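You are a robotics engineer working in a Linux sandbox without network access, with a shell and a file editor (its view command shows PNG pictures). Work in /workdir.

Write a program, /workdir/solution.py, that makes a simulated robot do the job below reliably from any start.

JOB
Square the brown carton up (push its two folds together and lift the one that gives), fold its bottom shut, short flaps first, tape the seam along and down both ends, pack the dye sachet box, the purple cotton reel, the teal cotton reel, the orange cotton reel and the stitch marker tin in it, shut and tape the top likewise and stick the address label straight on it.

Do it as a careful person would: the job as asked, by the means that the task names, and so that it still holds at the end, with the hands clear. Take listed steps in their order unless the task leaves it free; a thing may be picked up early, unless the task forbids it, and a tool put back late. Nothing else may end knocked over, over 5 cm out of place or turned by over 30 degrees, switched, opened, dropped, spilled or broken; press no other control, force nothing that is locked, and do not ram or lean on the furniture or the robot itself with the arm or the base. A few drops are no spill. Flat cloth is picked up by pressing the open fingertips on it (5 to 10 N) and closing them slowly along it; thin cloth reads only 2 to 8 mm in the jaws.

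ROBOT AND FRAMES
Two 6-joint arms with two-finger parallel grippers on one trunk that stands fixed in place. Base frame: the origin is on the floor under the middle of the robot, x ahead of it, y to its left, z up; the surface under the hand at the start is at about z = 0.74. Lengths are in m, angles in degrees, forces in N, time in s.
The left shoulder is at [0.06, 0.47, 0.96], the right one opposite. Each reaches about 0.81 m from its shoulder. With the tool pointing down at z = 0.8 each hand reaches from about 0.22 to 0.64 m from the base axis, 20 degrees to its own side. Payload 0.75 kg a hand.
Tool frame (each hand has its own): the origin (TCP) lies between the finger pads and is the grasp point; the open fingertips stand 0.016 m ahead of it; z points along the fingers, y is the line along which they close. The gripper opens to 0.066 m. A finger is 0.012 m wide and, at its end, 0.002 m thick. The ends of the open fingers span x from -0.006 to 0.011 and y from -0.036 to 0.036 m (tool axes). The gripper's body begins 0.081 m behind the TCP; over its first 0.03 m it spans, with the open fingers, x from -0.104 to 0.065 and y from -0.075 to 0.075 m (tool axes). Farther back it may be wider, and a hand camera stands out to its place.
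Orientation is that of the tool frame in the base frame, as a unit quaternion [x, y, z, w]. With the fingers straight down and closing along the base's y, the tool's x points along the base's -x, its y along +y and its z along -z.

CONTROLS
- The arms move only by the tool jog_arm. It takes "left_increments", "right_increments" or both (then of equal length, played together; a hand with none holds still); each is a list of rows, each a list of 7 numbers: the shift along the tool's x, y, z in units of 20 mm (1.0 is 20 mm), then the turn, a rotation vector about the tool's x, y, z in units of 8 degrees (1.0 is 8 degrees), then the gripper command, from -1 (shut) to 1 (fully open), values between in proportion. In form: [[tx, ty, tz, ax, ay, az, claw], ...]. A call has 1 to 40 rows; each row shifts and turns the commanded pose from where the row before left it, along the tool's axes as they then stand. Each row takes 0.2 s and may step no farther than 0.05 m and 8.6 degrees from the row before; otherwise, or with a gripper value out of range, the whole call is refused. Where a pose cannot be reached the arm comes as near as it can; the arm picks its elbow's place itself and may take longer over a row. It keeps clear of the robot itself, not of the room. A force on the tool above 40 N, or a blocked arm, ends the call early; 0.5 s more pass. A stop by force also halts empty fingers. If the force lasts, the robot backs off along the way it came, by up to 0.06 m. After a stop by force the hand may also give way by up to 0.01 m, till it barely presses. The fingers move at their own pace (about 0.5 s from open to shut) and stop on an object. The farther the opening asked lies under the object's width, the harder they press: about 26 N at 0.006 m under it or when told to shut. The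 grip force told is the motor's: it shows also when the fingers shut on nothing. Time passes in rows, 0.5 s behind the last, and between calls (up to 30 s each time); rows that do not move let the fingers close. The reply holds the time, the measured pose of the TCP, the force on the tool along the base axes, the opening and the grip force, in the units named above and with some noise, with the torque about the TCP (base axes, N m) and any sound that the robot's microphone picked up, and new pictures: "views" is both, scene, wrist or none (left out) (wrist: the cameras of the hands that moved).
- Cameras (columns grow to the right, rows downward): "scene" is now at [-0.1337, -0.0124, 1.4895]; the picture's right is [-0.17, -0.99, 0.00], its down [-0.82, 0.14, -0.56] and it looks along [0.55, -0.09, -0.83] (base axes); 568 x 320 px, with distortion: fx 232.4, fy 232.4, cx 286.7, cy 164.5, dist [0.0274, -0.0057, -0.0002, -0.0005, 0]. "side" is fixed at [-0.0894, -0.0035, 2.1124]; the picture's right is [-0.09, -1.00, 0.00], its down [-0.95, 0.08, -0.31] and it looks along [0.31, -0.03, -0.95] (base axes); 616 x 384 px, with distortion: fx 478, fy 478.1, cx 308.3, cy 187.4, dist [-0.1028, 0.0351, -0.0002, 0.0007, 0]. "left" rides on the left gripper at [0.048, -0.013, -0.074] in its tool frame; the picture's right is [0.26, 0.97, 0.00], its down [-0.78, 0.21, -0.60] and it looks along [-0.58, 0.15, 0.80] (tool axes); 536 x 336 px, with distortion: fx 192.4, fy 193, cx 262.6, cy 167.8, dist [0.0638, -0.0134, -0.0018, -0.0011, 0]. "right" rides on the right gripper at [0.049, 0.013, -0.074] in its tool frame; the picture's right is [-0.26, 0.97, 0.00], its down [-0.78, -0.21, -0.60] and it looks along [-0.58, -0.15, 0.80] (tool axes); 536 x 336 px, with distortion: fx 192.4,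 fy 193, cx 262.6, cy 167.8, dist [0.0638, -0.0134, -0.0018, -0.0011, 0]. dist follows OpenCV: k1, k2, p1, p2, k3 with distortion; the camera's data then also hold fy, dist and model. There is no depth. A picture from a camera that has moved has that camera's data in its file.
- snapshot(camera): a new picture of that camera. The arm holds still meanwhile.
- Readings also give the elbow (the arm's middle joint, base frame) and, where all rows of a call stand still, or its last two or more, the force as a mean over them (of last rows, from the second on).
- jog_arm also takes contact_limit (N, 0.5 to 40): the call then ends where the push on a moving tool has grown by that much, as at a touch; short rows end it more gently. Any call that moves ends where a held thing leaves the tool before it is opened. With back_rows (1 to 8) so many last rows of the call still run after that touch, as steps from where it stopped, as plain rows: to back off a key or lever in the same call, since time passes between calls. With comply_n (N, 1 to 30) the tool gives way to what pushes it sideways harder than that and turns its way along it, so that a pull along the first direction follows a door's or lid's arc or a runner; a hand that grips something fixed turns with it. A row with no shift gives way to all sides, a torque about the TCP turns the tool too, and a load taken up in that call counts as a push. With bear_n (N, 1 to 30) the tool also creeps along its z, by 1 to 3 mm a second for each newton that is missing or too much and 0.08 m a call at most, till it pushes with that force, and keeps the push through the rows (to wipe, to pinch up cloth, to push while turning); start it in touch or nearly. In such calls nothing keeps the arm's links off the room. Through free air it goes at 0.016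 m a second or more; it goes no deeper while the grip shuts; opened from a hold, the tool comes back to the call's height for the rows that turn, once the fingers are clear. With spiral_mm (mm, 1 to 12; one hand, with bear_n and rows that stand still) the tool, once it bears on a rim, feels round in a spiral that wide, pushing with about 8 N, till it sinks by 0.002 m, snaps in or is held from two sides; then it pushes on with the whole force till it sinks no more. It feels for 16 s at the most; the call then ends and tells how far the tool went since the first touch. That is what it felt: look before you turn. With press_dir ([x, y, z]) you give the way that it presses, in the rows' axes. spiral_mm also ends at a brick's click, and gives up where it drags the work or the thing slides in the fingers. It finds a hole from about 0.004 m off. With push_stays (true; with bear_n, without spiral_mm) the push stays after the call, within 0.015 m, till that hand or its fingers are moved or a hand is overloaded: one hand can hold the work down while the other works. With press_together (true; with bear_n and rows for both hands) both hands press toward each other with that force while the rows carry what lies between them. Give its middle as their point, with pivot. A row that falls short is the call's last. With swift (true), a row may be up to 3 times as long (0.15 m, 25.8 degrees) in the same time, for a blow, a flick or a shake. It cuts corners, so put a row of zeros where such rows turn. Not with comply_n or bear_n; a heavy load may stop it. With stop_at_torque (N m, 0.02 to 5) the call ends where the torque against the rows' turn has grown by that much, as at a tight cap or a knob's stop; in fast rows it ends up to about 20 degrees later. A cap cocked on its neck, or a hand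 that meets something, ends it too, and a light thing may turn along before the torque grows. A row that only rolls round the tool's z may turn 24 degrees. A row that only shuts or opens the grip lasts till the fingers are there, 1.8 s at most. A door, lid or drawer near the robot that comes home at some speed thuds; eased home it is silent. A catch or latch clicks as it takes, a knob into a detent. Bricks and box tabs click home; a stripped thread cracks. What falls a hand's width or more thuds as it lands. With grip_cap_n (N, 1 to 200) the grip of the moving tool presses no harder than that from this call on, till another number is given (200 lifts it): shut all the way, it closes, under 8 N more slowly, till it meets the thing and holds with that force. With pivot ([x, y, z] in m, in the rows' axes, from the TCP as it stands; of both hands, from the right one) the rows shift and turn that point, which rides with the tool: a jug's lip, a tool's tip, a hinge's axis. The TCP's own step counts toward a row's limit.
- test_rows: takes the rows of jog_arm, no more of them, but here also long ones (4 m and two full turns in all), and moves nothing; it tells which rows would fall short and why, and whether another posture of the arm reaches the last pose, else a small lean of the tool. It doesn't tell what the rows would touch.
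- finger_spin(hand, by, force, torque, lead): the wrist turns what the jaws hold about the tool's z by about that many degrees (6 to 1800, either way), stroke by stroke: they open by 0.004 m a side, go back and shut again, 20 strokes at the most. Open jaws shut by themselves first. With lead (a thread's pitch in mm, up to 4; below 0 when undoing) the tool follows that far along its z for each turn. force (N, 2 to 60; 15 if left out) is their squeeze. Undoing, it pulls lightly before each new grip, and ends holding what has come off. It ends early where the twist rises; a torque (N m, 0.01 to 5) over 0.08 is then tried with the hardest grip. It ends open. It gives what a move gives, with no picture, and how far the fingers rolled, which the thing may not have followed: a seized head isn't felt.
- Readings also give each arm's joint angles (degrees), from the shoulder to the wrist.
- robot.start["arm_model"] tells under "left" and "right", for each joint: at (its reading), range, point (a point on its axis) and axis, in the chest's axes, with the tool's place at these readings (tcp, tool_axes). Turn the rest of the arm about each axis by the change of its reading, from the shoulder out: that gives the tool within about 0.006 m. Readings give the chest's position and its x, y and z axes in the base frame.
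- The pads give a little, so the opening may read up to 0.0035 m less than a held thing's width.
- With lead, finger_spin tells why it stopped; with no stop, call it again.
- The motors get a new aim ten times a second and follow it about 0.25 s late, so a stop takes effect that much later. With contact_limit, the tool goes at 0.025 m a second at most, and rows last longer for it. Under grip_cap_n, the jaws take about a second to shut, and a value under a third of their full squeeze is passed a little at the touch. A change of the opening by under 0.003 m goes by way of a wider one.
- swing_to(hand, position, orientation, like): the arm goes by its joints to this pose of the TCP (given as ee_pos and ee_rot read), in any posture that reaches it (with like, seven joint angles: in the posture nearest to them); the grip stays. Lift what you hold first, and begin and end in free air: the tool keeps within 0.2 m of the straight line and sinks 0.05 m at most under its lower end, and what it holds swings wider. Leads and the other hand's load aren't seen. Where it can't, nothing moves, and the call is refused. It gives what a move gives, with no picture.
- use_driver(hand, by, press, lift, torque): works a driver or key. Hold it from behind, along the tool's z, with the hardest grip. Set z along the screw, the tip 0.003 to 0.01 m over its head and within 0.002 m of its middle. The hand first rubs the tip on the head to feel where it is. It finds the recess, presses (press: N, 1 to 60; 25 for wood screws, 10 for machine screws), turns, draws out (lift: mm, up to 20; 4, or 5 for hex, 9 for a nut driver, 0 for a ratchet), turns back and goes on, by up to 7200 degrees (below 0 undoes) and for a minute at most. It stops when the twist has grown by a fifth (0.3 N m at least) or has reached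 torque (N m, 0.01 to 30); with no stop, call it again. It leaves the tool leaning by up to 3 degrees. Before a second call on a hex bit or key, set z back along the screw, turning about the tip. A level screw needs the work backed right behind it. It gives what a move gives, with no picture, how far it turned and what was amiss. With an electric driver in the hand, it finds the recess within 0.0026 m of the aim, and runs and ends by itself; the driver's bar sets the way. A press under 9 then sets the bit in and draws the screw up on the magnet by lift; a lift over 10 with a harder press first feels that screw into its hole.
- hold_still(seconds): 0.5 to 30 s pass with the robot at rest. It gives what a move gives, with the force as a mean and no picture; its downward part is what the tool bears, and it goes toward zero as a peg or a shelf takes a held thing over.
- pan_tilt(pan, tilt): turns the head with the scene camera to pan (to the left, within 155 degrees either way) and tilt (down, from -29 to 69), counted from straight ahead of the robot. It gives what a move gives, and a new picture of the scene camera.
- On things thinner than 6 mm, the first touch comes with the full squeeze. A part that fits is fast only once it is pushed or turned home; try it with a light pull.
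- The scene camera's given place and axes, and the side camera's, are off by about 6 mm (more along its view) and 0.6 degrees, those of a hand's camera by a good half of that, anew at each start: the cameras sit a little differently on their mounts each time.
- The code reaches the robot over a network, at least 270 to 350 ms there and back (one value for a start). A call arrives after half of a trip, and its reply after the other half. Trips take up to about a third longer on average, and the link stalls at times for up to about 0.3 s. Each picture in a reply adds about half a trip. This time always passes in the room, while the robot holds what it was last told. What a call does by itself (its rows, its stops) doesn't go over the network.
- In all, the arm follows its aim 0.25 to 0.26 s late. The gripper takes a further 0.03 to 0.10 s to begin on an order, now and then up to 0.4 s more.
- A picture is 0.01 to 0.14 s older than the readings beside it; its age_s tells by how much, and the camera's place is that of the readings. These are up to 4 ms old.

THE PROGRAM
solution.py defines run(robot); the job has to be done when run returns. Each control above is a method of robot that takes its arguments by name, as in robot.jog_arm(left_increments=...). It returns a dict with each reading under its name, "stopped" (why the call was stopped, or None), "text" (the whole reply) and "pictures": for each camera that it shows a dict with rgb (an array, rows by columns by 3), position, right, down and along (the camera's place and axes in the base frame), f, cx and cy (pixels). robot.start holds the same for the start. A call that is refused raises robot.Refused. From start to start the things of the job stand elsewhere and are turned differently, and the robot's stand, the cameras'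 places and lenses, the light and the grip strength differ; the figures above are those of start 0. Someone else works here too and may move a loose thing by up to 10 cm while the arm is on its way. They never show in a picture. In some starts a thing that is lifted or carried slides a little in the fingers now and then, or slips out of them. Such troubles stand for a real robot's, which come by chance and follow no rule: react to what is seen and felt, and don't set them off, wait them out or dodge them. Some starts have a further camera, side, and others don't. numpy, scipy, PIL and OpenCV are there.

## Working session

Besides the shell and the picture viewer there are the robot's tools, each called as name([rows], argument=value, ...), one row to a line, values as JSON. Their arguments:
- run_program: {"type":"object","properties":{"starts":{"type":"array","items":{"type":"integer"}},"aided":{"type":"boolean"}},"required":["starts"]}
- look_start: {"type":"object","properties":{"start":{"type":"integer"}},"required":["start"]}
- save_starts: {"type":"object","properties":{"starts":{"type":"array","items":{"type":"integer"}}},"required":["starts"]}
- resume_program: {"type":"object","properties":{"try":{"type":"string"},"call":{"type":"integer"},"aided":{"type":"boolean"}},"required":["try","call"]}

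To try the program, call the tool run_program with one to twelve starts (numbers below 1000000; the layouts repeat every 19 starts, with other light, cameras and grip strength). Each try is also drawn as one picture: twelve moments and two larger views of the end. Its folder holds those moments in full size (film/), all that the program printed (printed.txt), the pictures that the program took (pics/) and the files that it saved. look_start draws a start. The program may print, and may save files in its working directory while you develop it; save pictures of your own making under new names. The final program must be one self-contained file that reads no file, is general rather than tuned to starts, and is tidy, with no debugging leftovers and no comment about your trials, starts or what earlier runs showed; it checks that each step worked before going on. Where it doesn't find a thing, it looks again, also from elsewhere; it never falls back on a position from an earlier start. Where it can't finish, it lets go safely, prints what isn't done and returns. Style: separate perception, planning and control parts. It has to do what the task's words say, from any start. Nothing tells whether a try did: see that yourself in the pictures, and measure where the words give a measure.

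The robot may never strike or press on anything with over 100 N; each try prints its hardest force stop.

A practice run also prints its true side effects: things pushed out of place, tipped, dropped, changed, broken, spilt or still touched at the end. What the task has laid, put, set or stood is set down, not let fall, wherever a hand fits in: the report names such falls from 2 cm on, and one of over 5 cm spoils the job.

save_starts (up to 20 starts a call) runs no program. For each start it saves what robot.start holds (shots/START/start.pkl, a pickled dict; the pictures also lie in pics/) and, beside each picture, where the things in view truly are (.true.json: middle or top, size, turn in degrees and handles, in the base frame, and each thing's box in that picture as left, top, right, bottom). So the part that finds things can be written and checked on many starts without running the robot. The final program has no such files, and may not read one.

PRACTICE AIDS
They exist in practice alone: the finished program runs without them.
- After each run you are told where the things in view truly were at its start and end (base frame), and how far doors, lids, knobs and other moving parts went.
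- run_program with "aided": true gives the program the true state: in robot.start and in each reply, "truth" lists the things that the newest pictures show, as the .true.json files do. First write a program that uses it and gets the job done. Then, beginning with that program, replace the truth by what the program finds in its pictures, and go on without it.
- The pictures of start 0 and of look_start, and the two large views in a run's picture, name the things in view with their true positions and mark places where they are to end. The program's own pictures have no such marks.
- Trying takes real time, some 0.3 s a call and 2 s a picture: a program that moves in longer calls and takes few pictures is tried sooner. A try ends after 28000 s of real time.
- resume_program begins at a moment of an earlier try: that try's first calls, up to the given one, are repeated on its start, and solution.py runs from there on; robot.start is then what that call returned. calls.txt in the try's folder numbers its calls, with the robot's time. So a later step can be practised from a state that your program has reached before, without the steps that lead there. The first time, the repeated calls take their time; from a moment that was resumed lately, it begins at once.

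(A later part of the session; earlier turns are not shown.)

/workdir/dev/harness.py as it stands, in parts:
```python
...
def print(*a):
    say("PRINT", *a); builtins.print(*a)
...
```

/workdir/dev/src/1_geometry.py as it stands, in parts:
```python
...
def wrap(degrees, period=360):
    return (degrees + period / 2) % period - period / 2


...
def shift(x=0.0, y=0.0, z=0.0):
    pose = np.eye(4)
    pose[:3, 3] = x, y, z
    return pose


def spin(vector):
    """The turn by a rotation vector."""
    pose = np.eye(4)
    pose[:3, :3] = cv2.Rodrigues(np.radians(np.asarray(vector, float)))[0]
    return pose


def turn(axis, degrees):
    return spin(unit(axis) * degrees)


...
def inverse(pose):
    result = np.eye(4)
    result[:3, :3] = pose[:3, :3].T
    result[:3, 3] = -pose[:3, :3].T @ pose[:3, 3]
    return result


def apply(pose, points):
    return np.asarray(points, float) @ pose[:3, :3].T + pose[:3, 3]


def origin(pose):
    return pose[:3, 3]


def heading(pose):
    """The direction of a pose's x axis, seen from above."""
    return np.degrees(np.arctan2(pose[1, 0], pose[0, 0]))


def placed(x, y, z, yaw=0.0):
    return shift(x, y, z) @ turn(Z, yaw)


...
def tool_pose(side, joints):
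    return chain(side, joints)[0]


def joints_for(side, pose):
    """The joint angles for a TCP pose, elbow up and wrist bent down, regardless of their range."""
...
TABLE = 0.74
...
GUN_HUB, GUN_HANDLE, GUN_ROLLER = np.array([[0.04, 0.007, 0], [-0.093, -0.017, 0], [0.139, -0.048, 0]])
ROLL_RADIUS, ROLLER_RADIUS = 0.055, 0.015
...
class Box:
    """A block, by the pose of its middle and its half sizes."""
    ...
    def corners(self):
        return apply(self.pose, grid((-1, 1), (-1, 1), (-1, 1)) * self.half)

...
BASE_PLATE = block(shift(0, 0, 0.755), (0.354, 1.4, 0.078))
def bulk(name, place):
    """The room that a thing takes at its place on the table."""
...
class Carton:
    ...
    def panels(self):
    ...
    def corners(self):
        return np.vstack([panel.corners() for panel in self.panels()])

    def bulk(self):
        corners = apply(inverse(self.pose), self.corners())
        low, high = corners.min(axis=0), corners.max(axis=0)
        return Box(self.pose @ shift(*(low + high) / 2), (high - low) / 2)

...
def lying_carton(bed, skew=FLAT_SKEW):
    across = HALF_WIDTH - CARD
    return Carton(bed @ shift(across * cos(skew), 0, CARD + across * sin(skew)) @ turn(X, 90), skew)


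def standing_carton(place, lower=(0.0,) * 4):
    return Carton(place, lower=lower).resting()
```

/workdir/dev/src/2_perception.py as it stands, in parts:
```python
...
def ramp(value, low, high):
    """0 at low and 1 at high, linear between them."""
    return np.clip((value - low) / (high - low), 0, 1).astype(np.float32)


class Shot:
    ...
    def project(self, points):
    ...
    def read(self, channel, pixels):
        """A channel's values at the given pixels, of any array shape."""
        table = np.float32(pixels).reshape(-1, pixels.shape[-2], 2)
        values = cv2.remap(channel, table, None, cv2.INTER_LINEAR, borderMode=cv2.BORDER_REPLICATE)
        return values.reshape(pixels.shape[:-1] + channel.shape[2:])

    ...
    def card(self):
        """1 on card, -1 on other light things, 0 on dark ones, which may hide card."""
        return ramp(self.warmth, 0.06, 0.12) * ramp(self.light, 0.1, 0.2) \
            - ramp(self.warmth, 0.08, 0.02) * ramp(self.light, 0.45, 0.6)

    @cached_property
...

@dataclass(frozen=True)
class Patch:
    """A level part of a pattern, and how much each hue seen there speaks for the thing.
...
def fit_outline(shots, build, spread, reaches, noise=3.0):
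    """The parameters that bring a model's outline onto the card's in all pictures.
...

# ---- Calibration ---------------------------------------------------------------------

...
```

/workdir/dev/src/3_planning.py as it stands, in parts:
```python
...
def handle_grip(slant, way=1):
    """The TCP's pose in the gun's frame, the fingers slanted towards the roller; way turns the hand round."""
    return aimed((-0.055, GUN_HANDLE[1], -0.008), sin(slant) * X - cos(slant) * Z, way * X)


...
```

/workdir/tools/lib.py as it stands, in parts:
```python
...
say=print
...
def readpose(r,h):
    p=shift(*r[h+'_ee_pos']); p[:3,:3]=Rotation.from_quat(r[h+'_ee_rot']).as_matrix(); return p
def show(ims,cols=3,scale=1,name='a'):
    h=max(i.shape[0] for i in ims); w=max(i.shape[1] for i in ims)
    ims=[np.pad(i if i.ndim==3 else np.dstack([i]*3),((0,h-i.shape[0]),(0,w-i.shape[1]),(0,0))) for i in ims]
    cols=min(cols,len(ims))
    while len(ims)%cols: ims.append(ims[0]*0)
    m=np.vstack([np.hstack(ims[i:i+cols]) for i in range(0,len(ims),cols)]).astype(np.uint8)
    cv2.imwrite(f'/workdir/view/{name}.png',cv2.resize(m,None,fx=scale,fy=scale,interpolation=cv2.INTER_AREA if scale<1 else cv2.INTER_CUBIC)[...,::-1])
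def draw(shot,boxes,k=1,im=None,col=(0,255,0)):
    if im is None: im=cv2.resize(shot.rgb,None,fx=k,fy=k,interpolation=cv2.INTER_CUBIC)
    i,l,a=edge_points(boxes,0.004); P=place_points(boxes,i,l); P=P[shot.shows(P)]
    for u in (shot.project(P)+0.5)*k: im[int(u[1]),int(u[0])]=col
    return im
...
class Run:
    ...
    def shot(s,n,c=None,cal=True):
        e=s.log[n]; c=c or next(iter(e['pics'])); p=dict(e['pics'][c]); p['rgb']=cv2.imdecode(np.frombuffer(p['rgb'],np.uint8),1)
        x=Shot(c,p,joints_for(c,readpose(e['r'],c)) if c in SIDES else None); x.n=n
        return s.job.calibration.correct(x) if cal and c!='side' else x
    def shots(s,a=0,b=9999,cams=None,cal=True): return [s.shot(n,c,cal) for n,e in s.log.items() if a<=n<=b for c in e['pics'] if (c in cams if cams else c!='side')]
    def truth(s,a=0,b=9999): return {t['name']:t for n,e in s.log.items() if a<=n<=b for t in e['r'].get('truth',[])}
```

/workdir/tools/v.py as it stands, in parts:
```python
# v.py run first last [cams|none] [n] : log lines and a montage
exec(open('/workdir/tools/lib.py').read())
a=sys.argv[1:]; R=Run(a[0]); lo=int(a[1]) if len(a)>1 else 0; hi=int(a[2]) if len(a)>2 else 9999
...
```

View /workdir/start0/pics/000_scene.png

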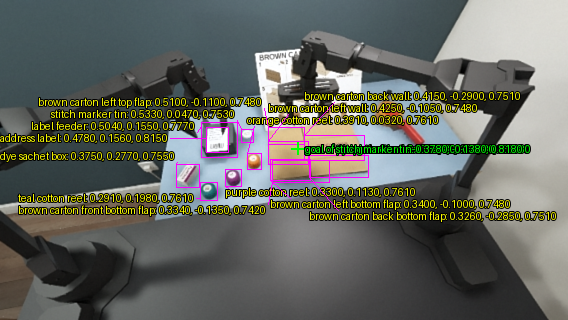

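```bash
cd /workdir; cat > /tmp/l.py <<'E'
exec(open('/workdir/tools/lib.py').read())
L=pickle.load(open('/workdir/dev/layouts.pkl','rb'))
ims=[]
for s in sorted(L):
    d=L[s]; im=np.full((210,390,3),255,np.uint8)
    def px(p): return np.int32(np.round(np.c_[(0.55-p[:,1])*280,(0.75-p[:,0])*280]))
    def box(b,c):
        cv2.polylines(im,[cv2.convexHull(px(b.corners()))],True,c,1)
    box(BASE_PLATE,(100,100,100))
    for b in lying_carton(d['bed']).panels(): box(b,(160,110,40))
    for n,p in d['places'].items():
        box(bulk(n,p),{'purple':(150,0,200),'teal':(0,160,160),'orange':(255,128,0),'dye':(255,0,255),'stitch':(0,0,0),'tape':(255,0,0)}.get(n.split()[0],(0,0,255)))
    for b in standing_carton(placed(0.33,-0.07,TABLE,-35)).panels()[::3]: box(b,(0,200,0))
    cv2.putText(im,str(s),(5,15),0,0.5,(0,0,0),1); ims.append(im)
    print(s,np.round(origin(d['bed'])[:2],2),round(heading(d['bed'])),{n.split()[0][:3]:(round(p[0,3],2),round(p[1,3],2),round(heading(p))) if n.split()[0] in('dye','tape','address','leaflet') else (round(p[0,3],2),round(p[1,3],2)) for n,p in d['places'].items()}.__repr__().replace('np.float64','').replace('(','').replace(')','').replace("'",''))
show(ims,4)
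E
python3 /tmp/l.py; ls runs | tail -8
```

```text
0 [ 0.42 -0.14] -93 {dye: 0.38, 0.28, 152, pur: 0.33, 0.11, tea: 0.29, 0.2, ora: 0.39, 0.03, sti: 0.53, 0.05, add: 0.48, 0.16, -2, tap: 0.49, -0.58, 11, lea: 0.55, -0.25, -1}
1 [ 0.31 -0.04] -99 {dye: 0.36, 0.32, 94, pur: 0.28, 0.15, tea: 0.25, 0.37, ora: 0.36, 0.14, sti: 0.27, 0.25, add: 0.48, 0.23, -4, tap: 0.36, -0.38, 15, lea: 0.56, -0.14, 0}
2 [ 0.37 -0.11] -90 {dye: 0.28, 0.24, -164, pur: 0.3, 0.11, tea: 0.4, 0.31, ora: 0.38, 0.1, sti: 0.47, 0.06, add: 0.46, 0.18, 0, tap: 0.38, -0.48, 14, lea: 0.55, -0.15, 2}
3 [ 0.34 -0.24] -90 {dye: 0.34, 0.11, 144, pur: 0.31, 0.19, tea: 0.24, 0.03, ora: 0.36, -0.05, sti: 0.43, -0.1, add: 0.46, 0.03, 0, tap: 0.37, -0.64, 9, lea: 0.55, -0.31, 0}
4 [ 0.34 -0.21] -73 {dye: 0.4, 0.24, -101, pur: 0.32, -0.0, tea: 0.28, 0.07, ora: 0.4, 0.01, sti: 0.48, 0.24, add: 0.5, 0.08, -7, tap: 0.46, -0.6, 4, lea: 0.58, -0.31, 0}
5 [ 0.27 -0.26] -83 {dye: 0.29, 0.18, -95, pur: 0.22, -0.07, tea: 0.42, -0.07, ora: 0.32, -0.03, sti: 0.34, 0.09, add: 0.45, 0.11, 25, tap: 0.44, -0.66, 16, lea: 0.51, -0.32, -1}
6 [ 0.3  -0.17] -92 {dye: 0.31, 0.28, -116, pur: 0.43, 0.28, tea: 0.26, 0.03, ora: 0.34, 0.02, sti: 0.3, 0.16, add: 0.47, 0.1, 9, tap: 0.4, -0.55, 0, lea: 0.5, -0.2, 4}
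7 [ 0.38 -0.15] -87 {dye: 0.48, 0.09, 13, pur: 0.44, 0.21, tea: 0.33, 0.34, ora: 0.29, 0.04, sti: 0.41, 0.31, add: 0.53, 0.2, 0, tap: 0.4, -0.52, 12, lea: 0.57, -0.12, 2}
8 [ 0.33 -0.03] -82 {dye: 0.33, 0.3, 46, pur: 0.39, 0.14, tea: 0.31, 0.19, ora: 0.51, 0.02, sti: 0.43, 0.21, add: 0.58, 0.14, -8, tap: 0.4, -0.45, 7, lea: 0.59, -0.19, 0}
9 [ 0.34 -0.04] -90 {dye: 0.26, 0.37, -95, pur: 0.35, 0.23, tea: 0.4, 0.12, ora: 0.29, 0.12, sti: 0.36, 0.39, add: 0.46, 0.23, 0, tap: 0.37, -0.46, 10, lea: 0.56, -0.12, -1}
10 [ 0.39 -0.2 ] -90 {dye: 0.42, 0.15, -175, pur: 0.4, 0.01, tea: 0.3, 0.13, ora: 0.47, 0.22, sti: 0.33, 0.01, add: 0.51, 0.08, 0, tap: 0.42, -0.58, 10, lea: 0.6, -0.26, 0}
11 [ 0.36 -0.18] -84 {dye: 0.53, 0.24, -79, pur: 0.27, 0.01, tea: 0.41, 0.29, ora: 0.37, 0.08, sti: 0.37, 0.16, add: 0.48, 0.1, -18, tap: 0.44, -0.56, 18, lea: 0.51, -0.26, 9}
12 [ 0.35 -0.15] -78 {dye: 0.26, 0.27, 161, pur: 0.38, 0.23, tea: 0.25, 0.04, ora: 0.39, 0.02, sti: 0.36, 0.1, add: 0.48, 0.08, -6, tap: 0.36, -0.53, 2, lea: 0.53, -0.24, 4}
13 [ 0.34 -0.26] -90 {dye: 0.3, 0.12, 20, pur: 0.33, -0.08, tea: 0.3, 0.23, ora: 0.41, 0.1, sti: 0.26, -0.02, add: 0.48, -0.03, 7, tap: 0.38, -0.7, 12, lea: 0.55, -0.38, -2}
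14 [ 0.34 -0.12] -87 {dye: 0.41, 0.22, 13, pur: 0.27, 0.06, tea: 0.3, 0.17, ora: 0.38, 0.12, sti: 0.44, 0.31, add: 0.52, 0.18, -15, tap: 0.41, -0.52, -2, lea: 0.6, -0.19, 1}
15 [ 0.44 -0.04] -90 {dye: 0.45, 0.18, 10, pur: 0.36, 0.31, tea: 0.34, 0.23, ora: 0.48, 0.31, sti: 0.38, 0.4, add: 0.56, 0.23, 0, tap: 0.48, -0.47, 7, lea: 0.66, -0.12, 0}
16 [ 0.34 -0.25] -86 {dye: 0.27, 0.12, -52, pur: 0.36, -0.05, tea: 0.42, 0.21, ora: 0.36, 0.1, sti: 0.26, -0.08, add: 0.52, -0.01, 16, tap: 0.35, -0.66, 24, lea: 0.51, -0.33, 3}
17 [ 0.37 -0.18] -87 {dye: 0.45, 0.09, 164, pur: 0.36, 0.18, tea: 0.45, 0.2, ora: 0.57, 0.24, sti: 0.35, 0.04, add: 0.59, 0.12, -20, tap: 0.46, -0.58, -5, lea: 0.58, -0.24, -2}
18 [ 0.31 -0.1 ] -99 {dye: 0.24, 0.27, -109, pur: 0.24, 0.09, tea: 0.39, 0.24, ora: 0.38, 0.1, sti: 0.26, 0.17, add: 0.53, 0.14, 1, tap: 0.38, -0.53, 15, lea: 0.54, -0.16, -7}
045_start13
045_start5
046_start15
047_start15
048_start15
049_start15
050_start15
051_start15
```

View /workdir/view/a.png

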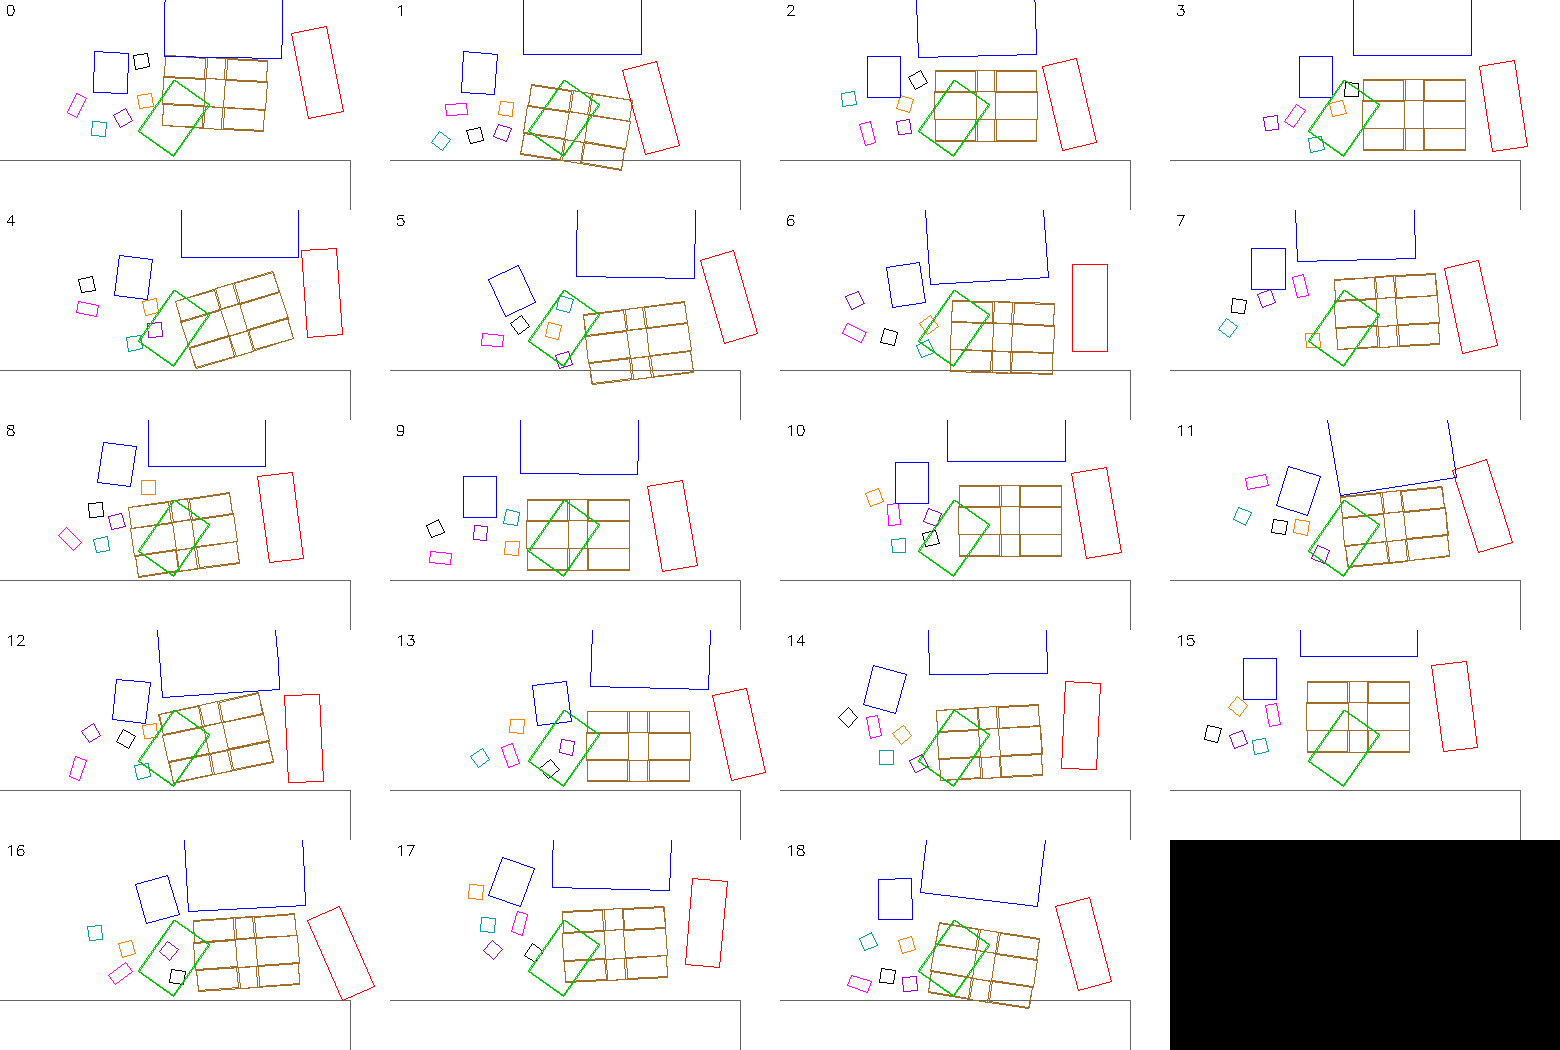

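```bash
cd /workdir; cat runs/048*/log.txt | cut -c1-190; cat > /tmp/g.py <<'E'
exec(open('/workdir/tools/lib.py').read())
R=Run('048'); S=R.shots(); print([(s.n,s.name) for s in S])
show([s.rgb for s in S],3)
E
python3 /tmp/g.py
```

```text
== 5 take (call 92)
95 t236 take:1487 jog_ | r [ 0.412 -0.487  0.78 ] e[-2 -3 -1] r0.5
96 t238 take:1487 jog_ | r [ 0.413 -0.487  0.759] e[ 0 -2 -2] r0.4
97 t240 take:1487 jog_ | r [ 0.415 -0.486  0.759] e[ 1 -2 -2] r0.4 o0.0216
   >> grip roller [ 466 -173 -150] lean 90.0 g [ 0. 57.] slip [-3  3 -2] [0 0 0] T [ 0.34 -0.31 -0.06] []
99 t243 take:1489 jog_ | r [ 0.414 -0.487  0.799] e[ 0 -2 -2] r0.5 o0.0216
100 t246 take:1489 jog_ | r [ 0.414 -0.487  0.91 ] e[ 1 -3 -1] r0.7 o0.0216
   >> lift roller [ 464 -173  -19] lean 81.4 g [ 3. 57.] slip [-2  2 -2] [ 1 -6 -1] T [-0.4   0.03 -0.23] []
   >> hover roller [ 105 -152   26] lean 9.9 g [ 1. -6.] slip [-1 -3 -2] [ 0 -6  0] T [-0.12  0.27  0.05] []
108 t262 take:1495 jog_ | l [ 0.263 -0.021  0.996] e[-1  0  2] r0.3
109 t266 take:1496 jog_ | r [ 0.486 -0.166  1.075] e[0 0 1] r0.4 o0.0216
110 t269 take:1497 jog_ | l [ 0.264 -0.02   0.935] e[-1  0  1] r0.4 F[-1  2 19] T0.14
   >> ready roller [153   1 -36] lean 0.6 g [ 1. -0.] slip [2 0 0] [1 0 0] T [ 0.25 -0.02 -0.07] []
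== 6 end (call 113)
[(94, 'right'), (98, 'right'), (101, 'right'), (103, 'right'), (105, 'left'), (106, 'scene'), (111, 'left'), (112, 'scene'), (113, 'right')]
```

View /workdir/view/a.png

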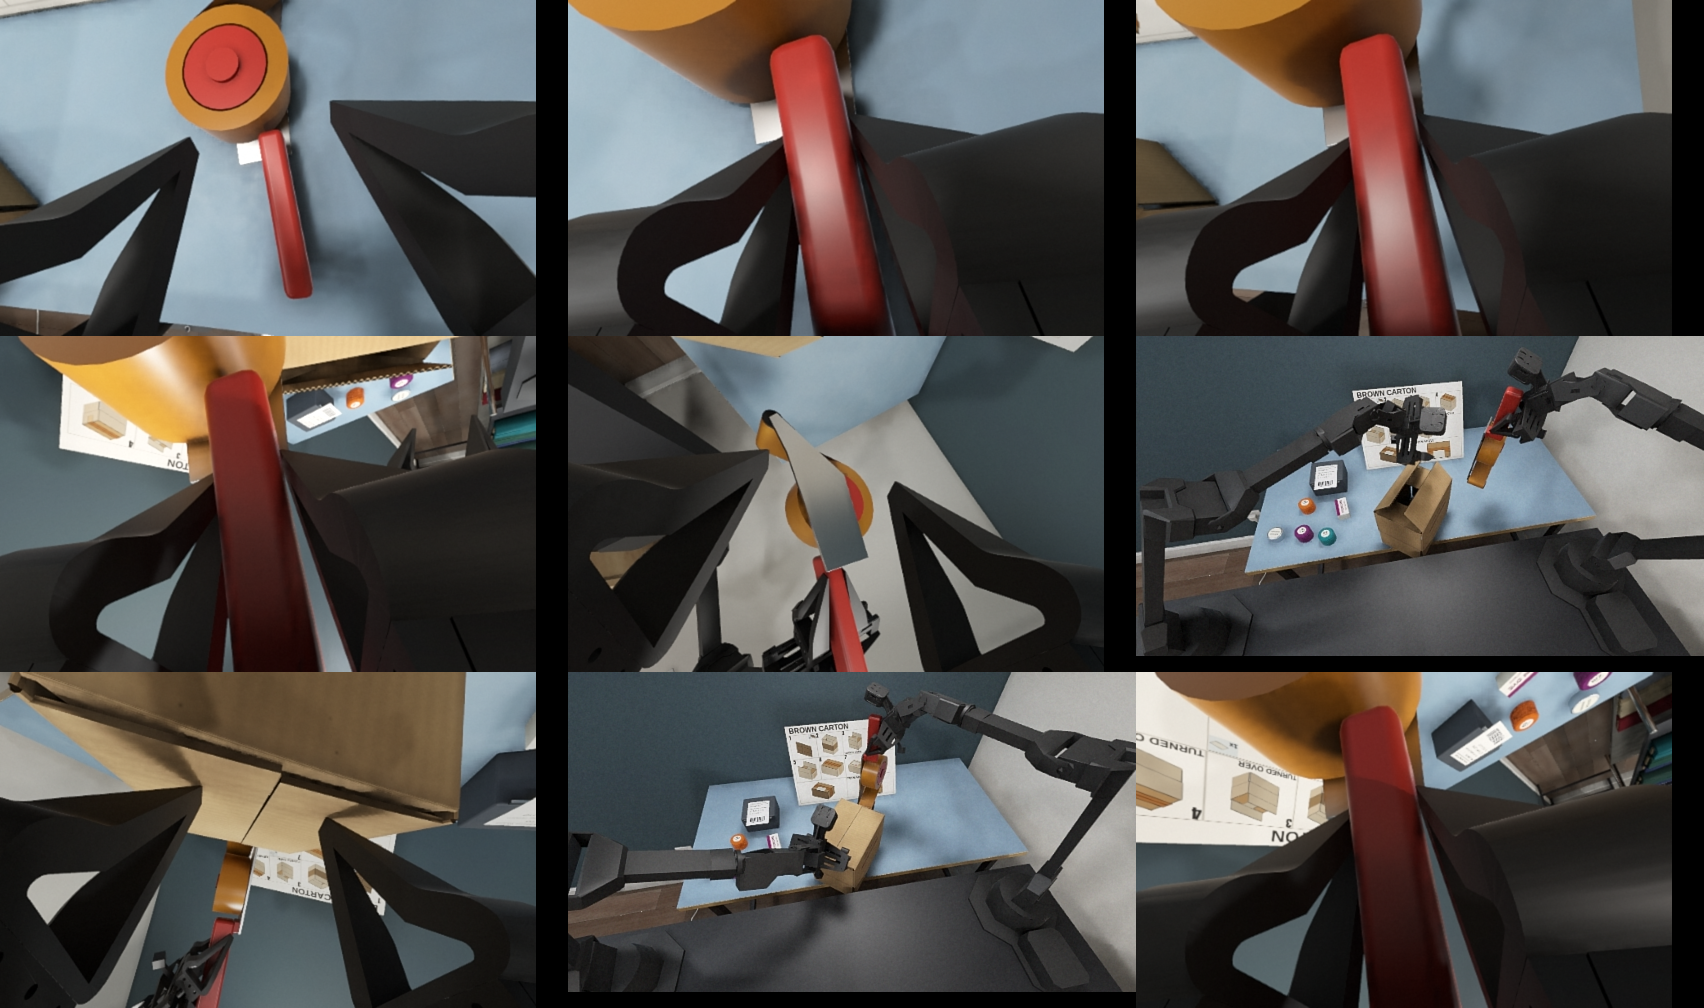

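```bash
cd /workdir; cat >> tools/lib.py <<'E'
def true_gun(T,G0):
    g=T.get("red tape gun")
    if not g: return None
    d=np.array(g["handles"][0])-g["centre"]
    def res(x):
        G=spin(x)@G0
        return np.r_[(G[:3,:3]@[-0.0934,-0.017,0]-d)*1000,np.degrees(np.arccos(np.clip(G[2,2],-1,1)))-g["tilt"],wrap(heading(G)-g["yaw"])*np.hypot(G[0,0],G[1,0])*0.5]
    G=spin(least_squares(res,np.zeros(3)+0.1).x)@G0; G[:3,3]=g["centre"]; return G
def hand_at(R,n,h): return tool_pose(h,joints_for(h,readpose(R.log[n]['r'],h))+R.job.calibration.offsets[h])
E
cat > /tmp/g.py <<'E'
exec(open('/workdir/tools/lib.py').read())
R=Run('048')
def blocks(G,p=np.zeros(8)):
    r=0.055+p[0]
    return [Box(G@shift(0.04+p[6],0.007+p[7],p[1])@turn(Z,a),np.array([r,r*np.tan(np.radians(11.25)),0.024+p[2]])) for a in np.arange(0,180,22.5)]+[Box(G@shift(-0.093,-0.017,p[3]),np.array([0.06,0.0115+p[4],0.015+p[5]]))]
ims=[]
for ns,t in (((94,),94),((105,106),103),((111,112,113),113)):
    G=true_gun(R.truth(t,t),hand_at(R,t if t>94 else 98,'right')@inverse(handle_grip(47))); G=shift(-0.003,-0.003)@G
    for n in ns:
        s=R.shot(n); im=draw(s,blocks(G),3); u=np.int32(s.project(apply(G,(0,0,0)))*3); u=np.clip(u,300,np.array(im.shape[1::-1])-300)
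        ims.append(im[u[1]-300:u[1]+300,u[0]-250:u[0]+250])
show(ims,3)
E
python3 /tmp/g.py
```

```text
(no output)
```

View /workdir/view/a.png

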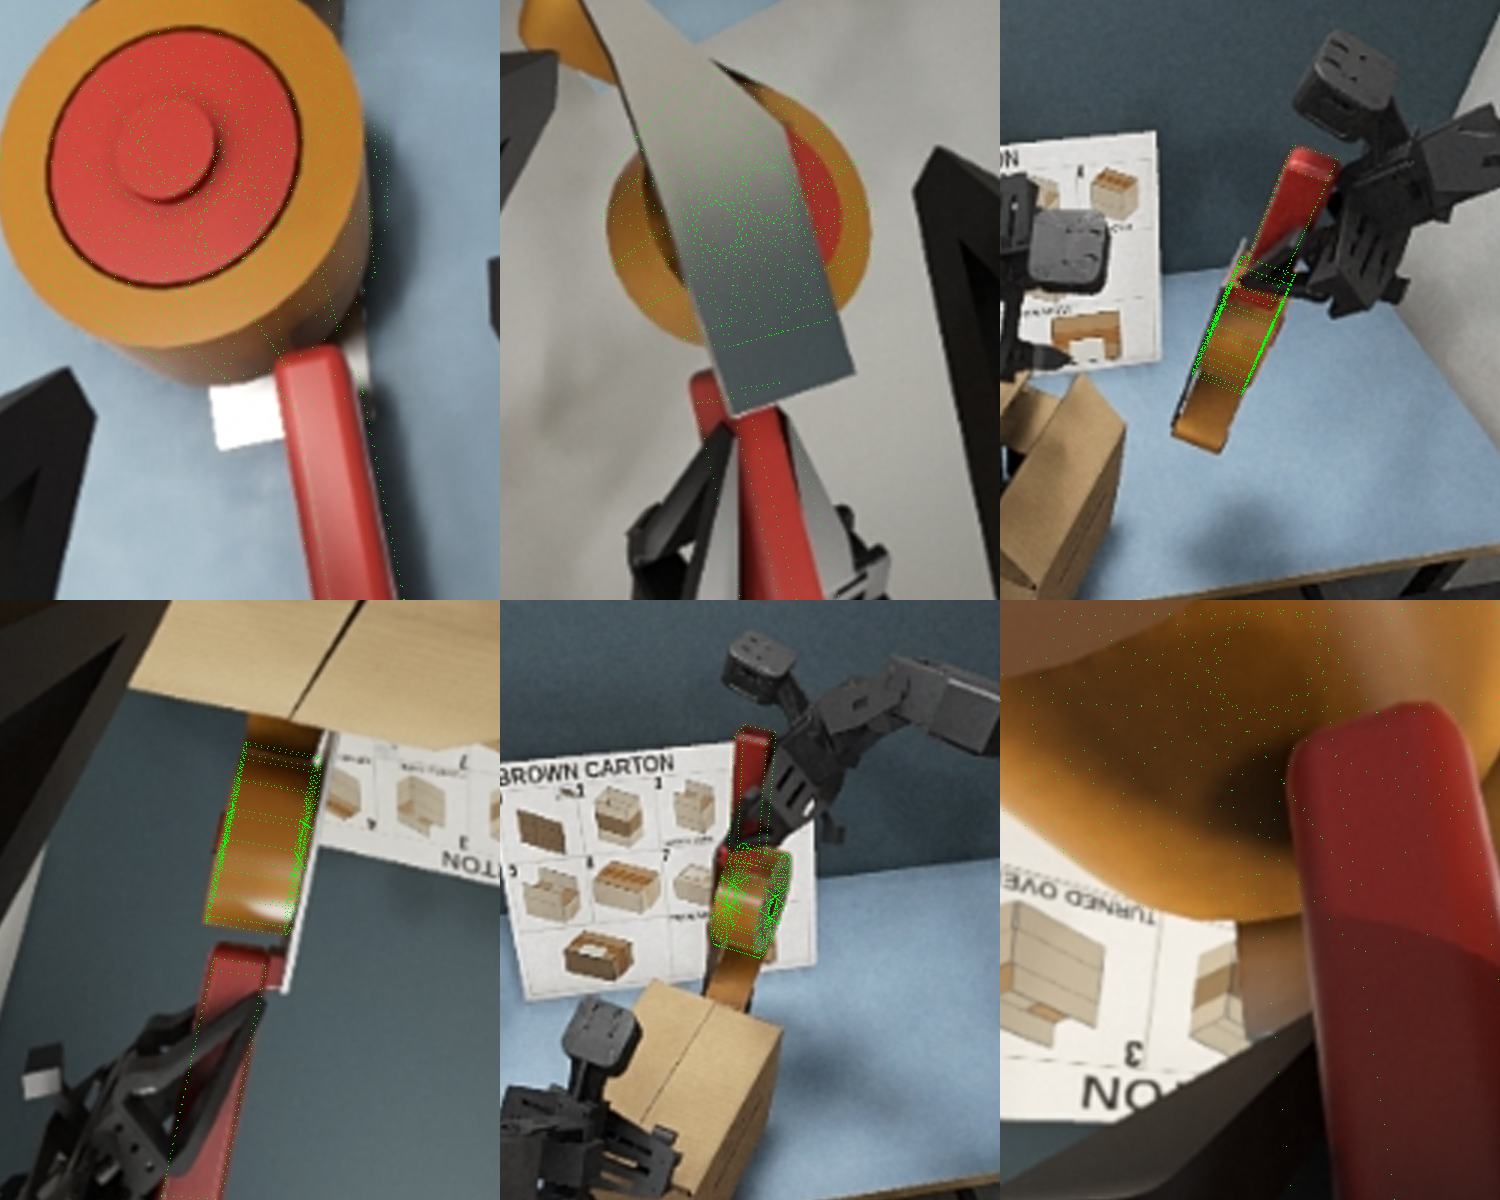

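```bash
cd /workdir; python3 - <<'E'
import re
p='dev/src/1_geometry.py'; s=open(p).read()
s=s.replace('''@dataclass(frozen=True)
class Carton:''','''def gun_blocks(gun):
    """The tape gun's roll and handle, which have warm colours."""
    roll = [Box(gun @ shift(*GUN_HUB) @ turn(Z, angle), np.array([ROLL_RADIUS, 0.0147, 0.024])) for angle in range(0, 180, 30)]
    return roll + [Box(gun @ shift(*GUN_HANDLE), np.array([0.062, 0.0115, 0.016]))]


@dataclass(frozen=True)
class Carton:''')
open(p,'w').write(s)
p='dev/src/2_perception.py'; s=open(p).read()
s=s.replace('''        """1 on card, -1 on other light things, 0 on dark ones, which may hide card."""
        return ramp(self.warmth, 0.06, 0.12) * ramp(self.light, 0.1, 0.2) \\
            - ramp(self.warmth, 0.08, 0.02) * ramp(self.light, 0.45, 0.6)
''','''        """1 on card and other warm colours, -1 on light or cold ones, 0 on the dark arms, which may hide card."""
        light = ramp(self.warmth, 0.08, 0.02) * ramp(self.light, 0.45, 0.6)
        cold = ramp(self.warmth, -0.02, -0.05) * ramp(self.light, 0.2, 0.3)
        return ramp(self.warmth, 0.06, 0.12) * ramp(self.light, 0.1, 0.2) - np.maximum(light, cold)
''')
s=s.replace('''# ---- Calibration''','''def locate_gun(shots, tcp, grip):
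    """How the hand at tcp holds the gun, as the TCP's pose in the gun's frame; None if it does not show."""
    def varied(values):
        return shift(*origin(grip) + values[:3]) @ spin(values[3:]) @ shift(*-origin(grip)) @ grip

    spread = np.array([0.004, 0.002, 0.004, 0.7, 5, 0.7])
    values, misfits = fit_outline(shots, lambda values: gun_blocks(tcp @ inverse(varied(values))), spread, (20, 12, 6, 3))
    close = np.abs(np.concatenate(misfits)) < 2
    say("      gun fit", values, [len(m) for m in misfits], close.mean())  #DEV
    return varied(values) if close.sum() > max(15, 0.6 * len(close)) else None


# ---- Calibration''')
open(p,'w').write(s)
E
cat > /tmp/g.py <<'E'
exec(open('/workdir/tools/lib.py').read())
R=Run('048'); ims=[]
for ns,t in (((105,106),103),((106,),103),((111,112),113),((111,),113),((112,),113)):
    tcp=hand_at(R,t,'right')
    G=true_gun(R.truth(t,t),tcp@inverse(handle_grip(47))); G=shift(-0.003,-0.003)@G
    S=[R.shot(n) for n in ns]
    for sl in (44,50,56):
        g=locate_gun(S,tcp,handle_grip(sl))
        if g is not None: print(ns,sl,np.round((apply(inverse(G)@tcp@inverse(g),GUN_ROLLER)-GUN_ROLLER)*1000))
for n in (105,106,111,112): s=R.shot(n); ims.append(np.uint8((s.card+1)*127))
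show(ims,2)
E
python3 /tmp/g.py
```

```text
      gun fit [ 0.0006  0.0011 -0.0044 -0.0121 -6.39   -0.1586] [33, 56] 0.898876404494382
(105, 106) 44 [-2. -4.  2.]
      gun fit [ 0.0011  0.0012 -0.0044 -0.0238 -0.6791 -0.1382] [36, 57] 0.8709677419354839
(105, 106) 50 [-3. -4.  1.]
      gun fit [ 0.0022  0.001  -0.0046 -0.0296  5.0972 -0.1453] [40, 58] 0.8163265306122449
(105, 106) 56 [-4. -4.  1.]
      gun fit [-0.0006  0.0001 -0.0036  0.0397 -6.2084 -0.0501] [58] 0.9137931034482759
(106,) 44 [-1. -4.  2.]
      gun fit [-0.0005  0.     -0.0038  0.0538 -0.7699 -0.0543] [60] 0.9
(106,) 50 [-1. -4.  0.]
      gun fit [-0.0005  0.0001 -0.0039  0.0538  4.9195 -0.0473] [61] 0.8852459016393442
(106,) 56 [-1. -4. -1.]
      gun fit [-0.0009  0.     -0.0028  0.1034 -5.758   0.0193] [54, 49] 0.941747572815534
(111, 112) 44 [ 1. -5.  1.]
      gun fit [-0.0009  0.     -0.0029  0.1147  0.0433  0.0178] [57, 49] 0.9433962264150944
(111, 112) 50 [ 1. -5.  1.]
      gun fit [-0.0008  0.     -0.0031  0.1177  5.8178  0.0182] [58, 49] 0.9439252336448598
(111, 112) 56 [ 1. -5. -0.]
      gun fit [-0.0009 -0.     -0.0027  0.0368 -5.5279  0.0034] [57] 1.0
(111,) 44 [ 1. -5.  2.]
      gun fit [-0.0009 -0.     -0.0028  0.0436  0.3218 -0.0039] [58] 1.0
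(111,) 50 [ 1. -5.  1.]
      gun fit [-0.0008  0.     -0.003   0.0412  6.1015 -0.0082] [61] 1.0
(111,) 56 [ 1. -5.  1.]
      gun fit [-0.0005 -0.0002 -0.002   0.0748 -6.0752  0.0102] [48] 0.8541666666666666
(112,) 44 [ 1. -5. -1.]
      gun fit [-0.0001 -0.0003 -0.0027  0.0524 -1.515  -0.0174] [48] 0.8333333333333334
(112,) 50 [ 0. -4. -5.]
      gun fit [ 0.0001 -0.0003 -0.0028  0.0116  3.5967 -0.0581] [47] 0.7872340425531915
(112,) 56 [ 0. -4. -8.]
```

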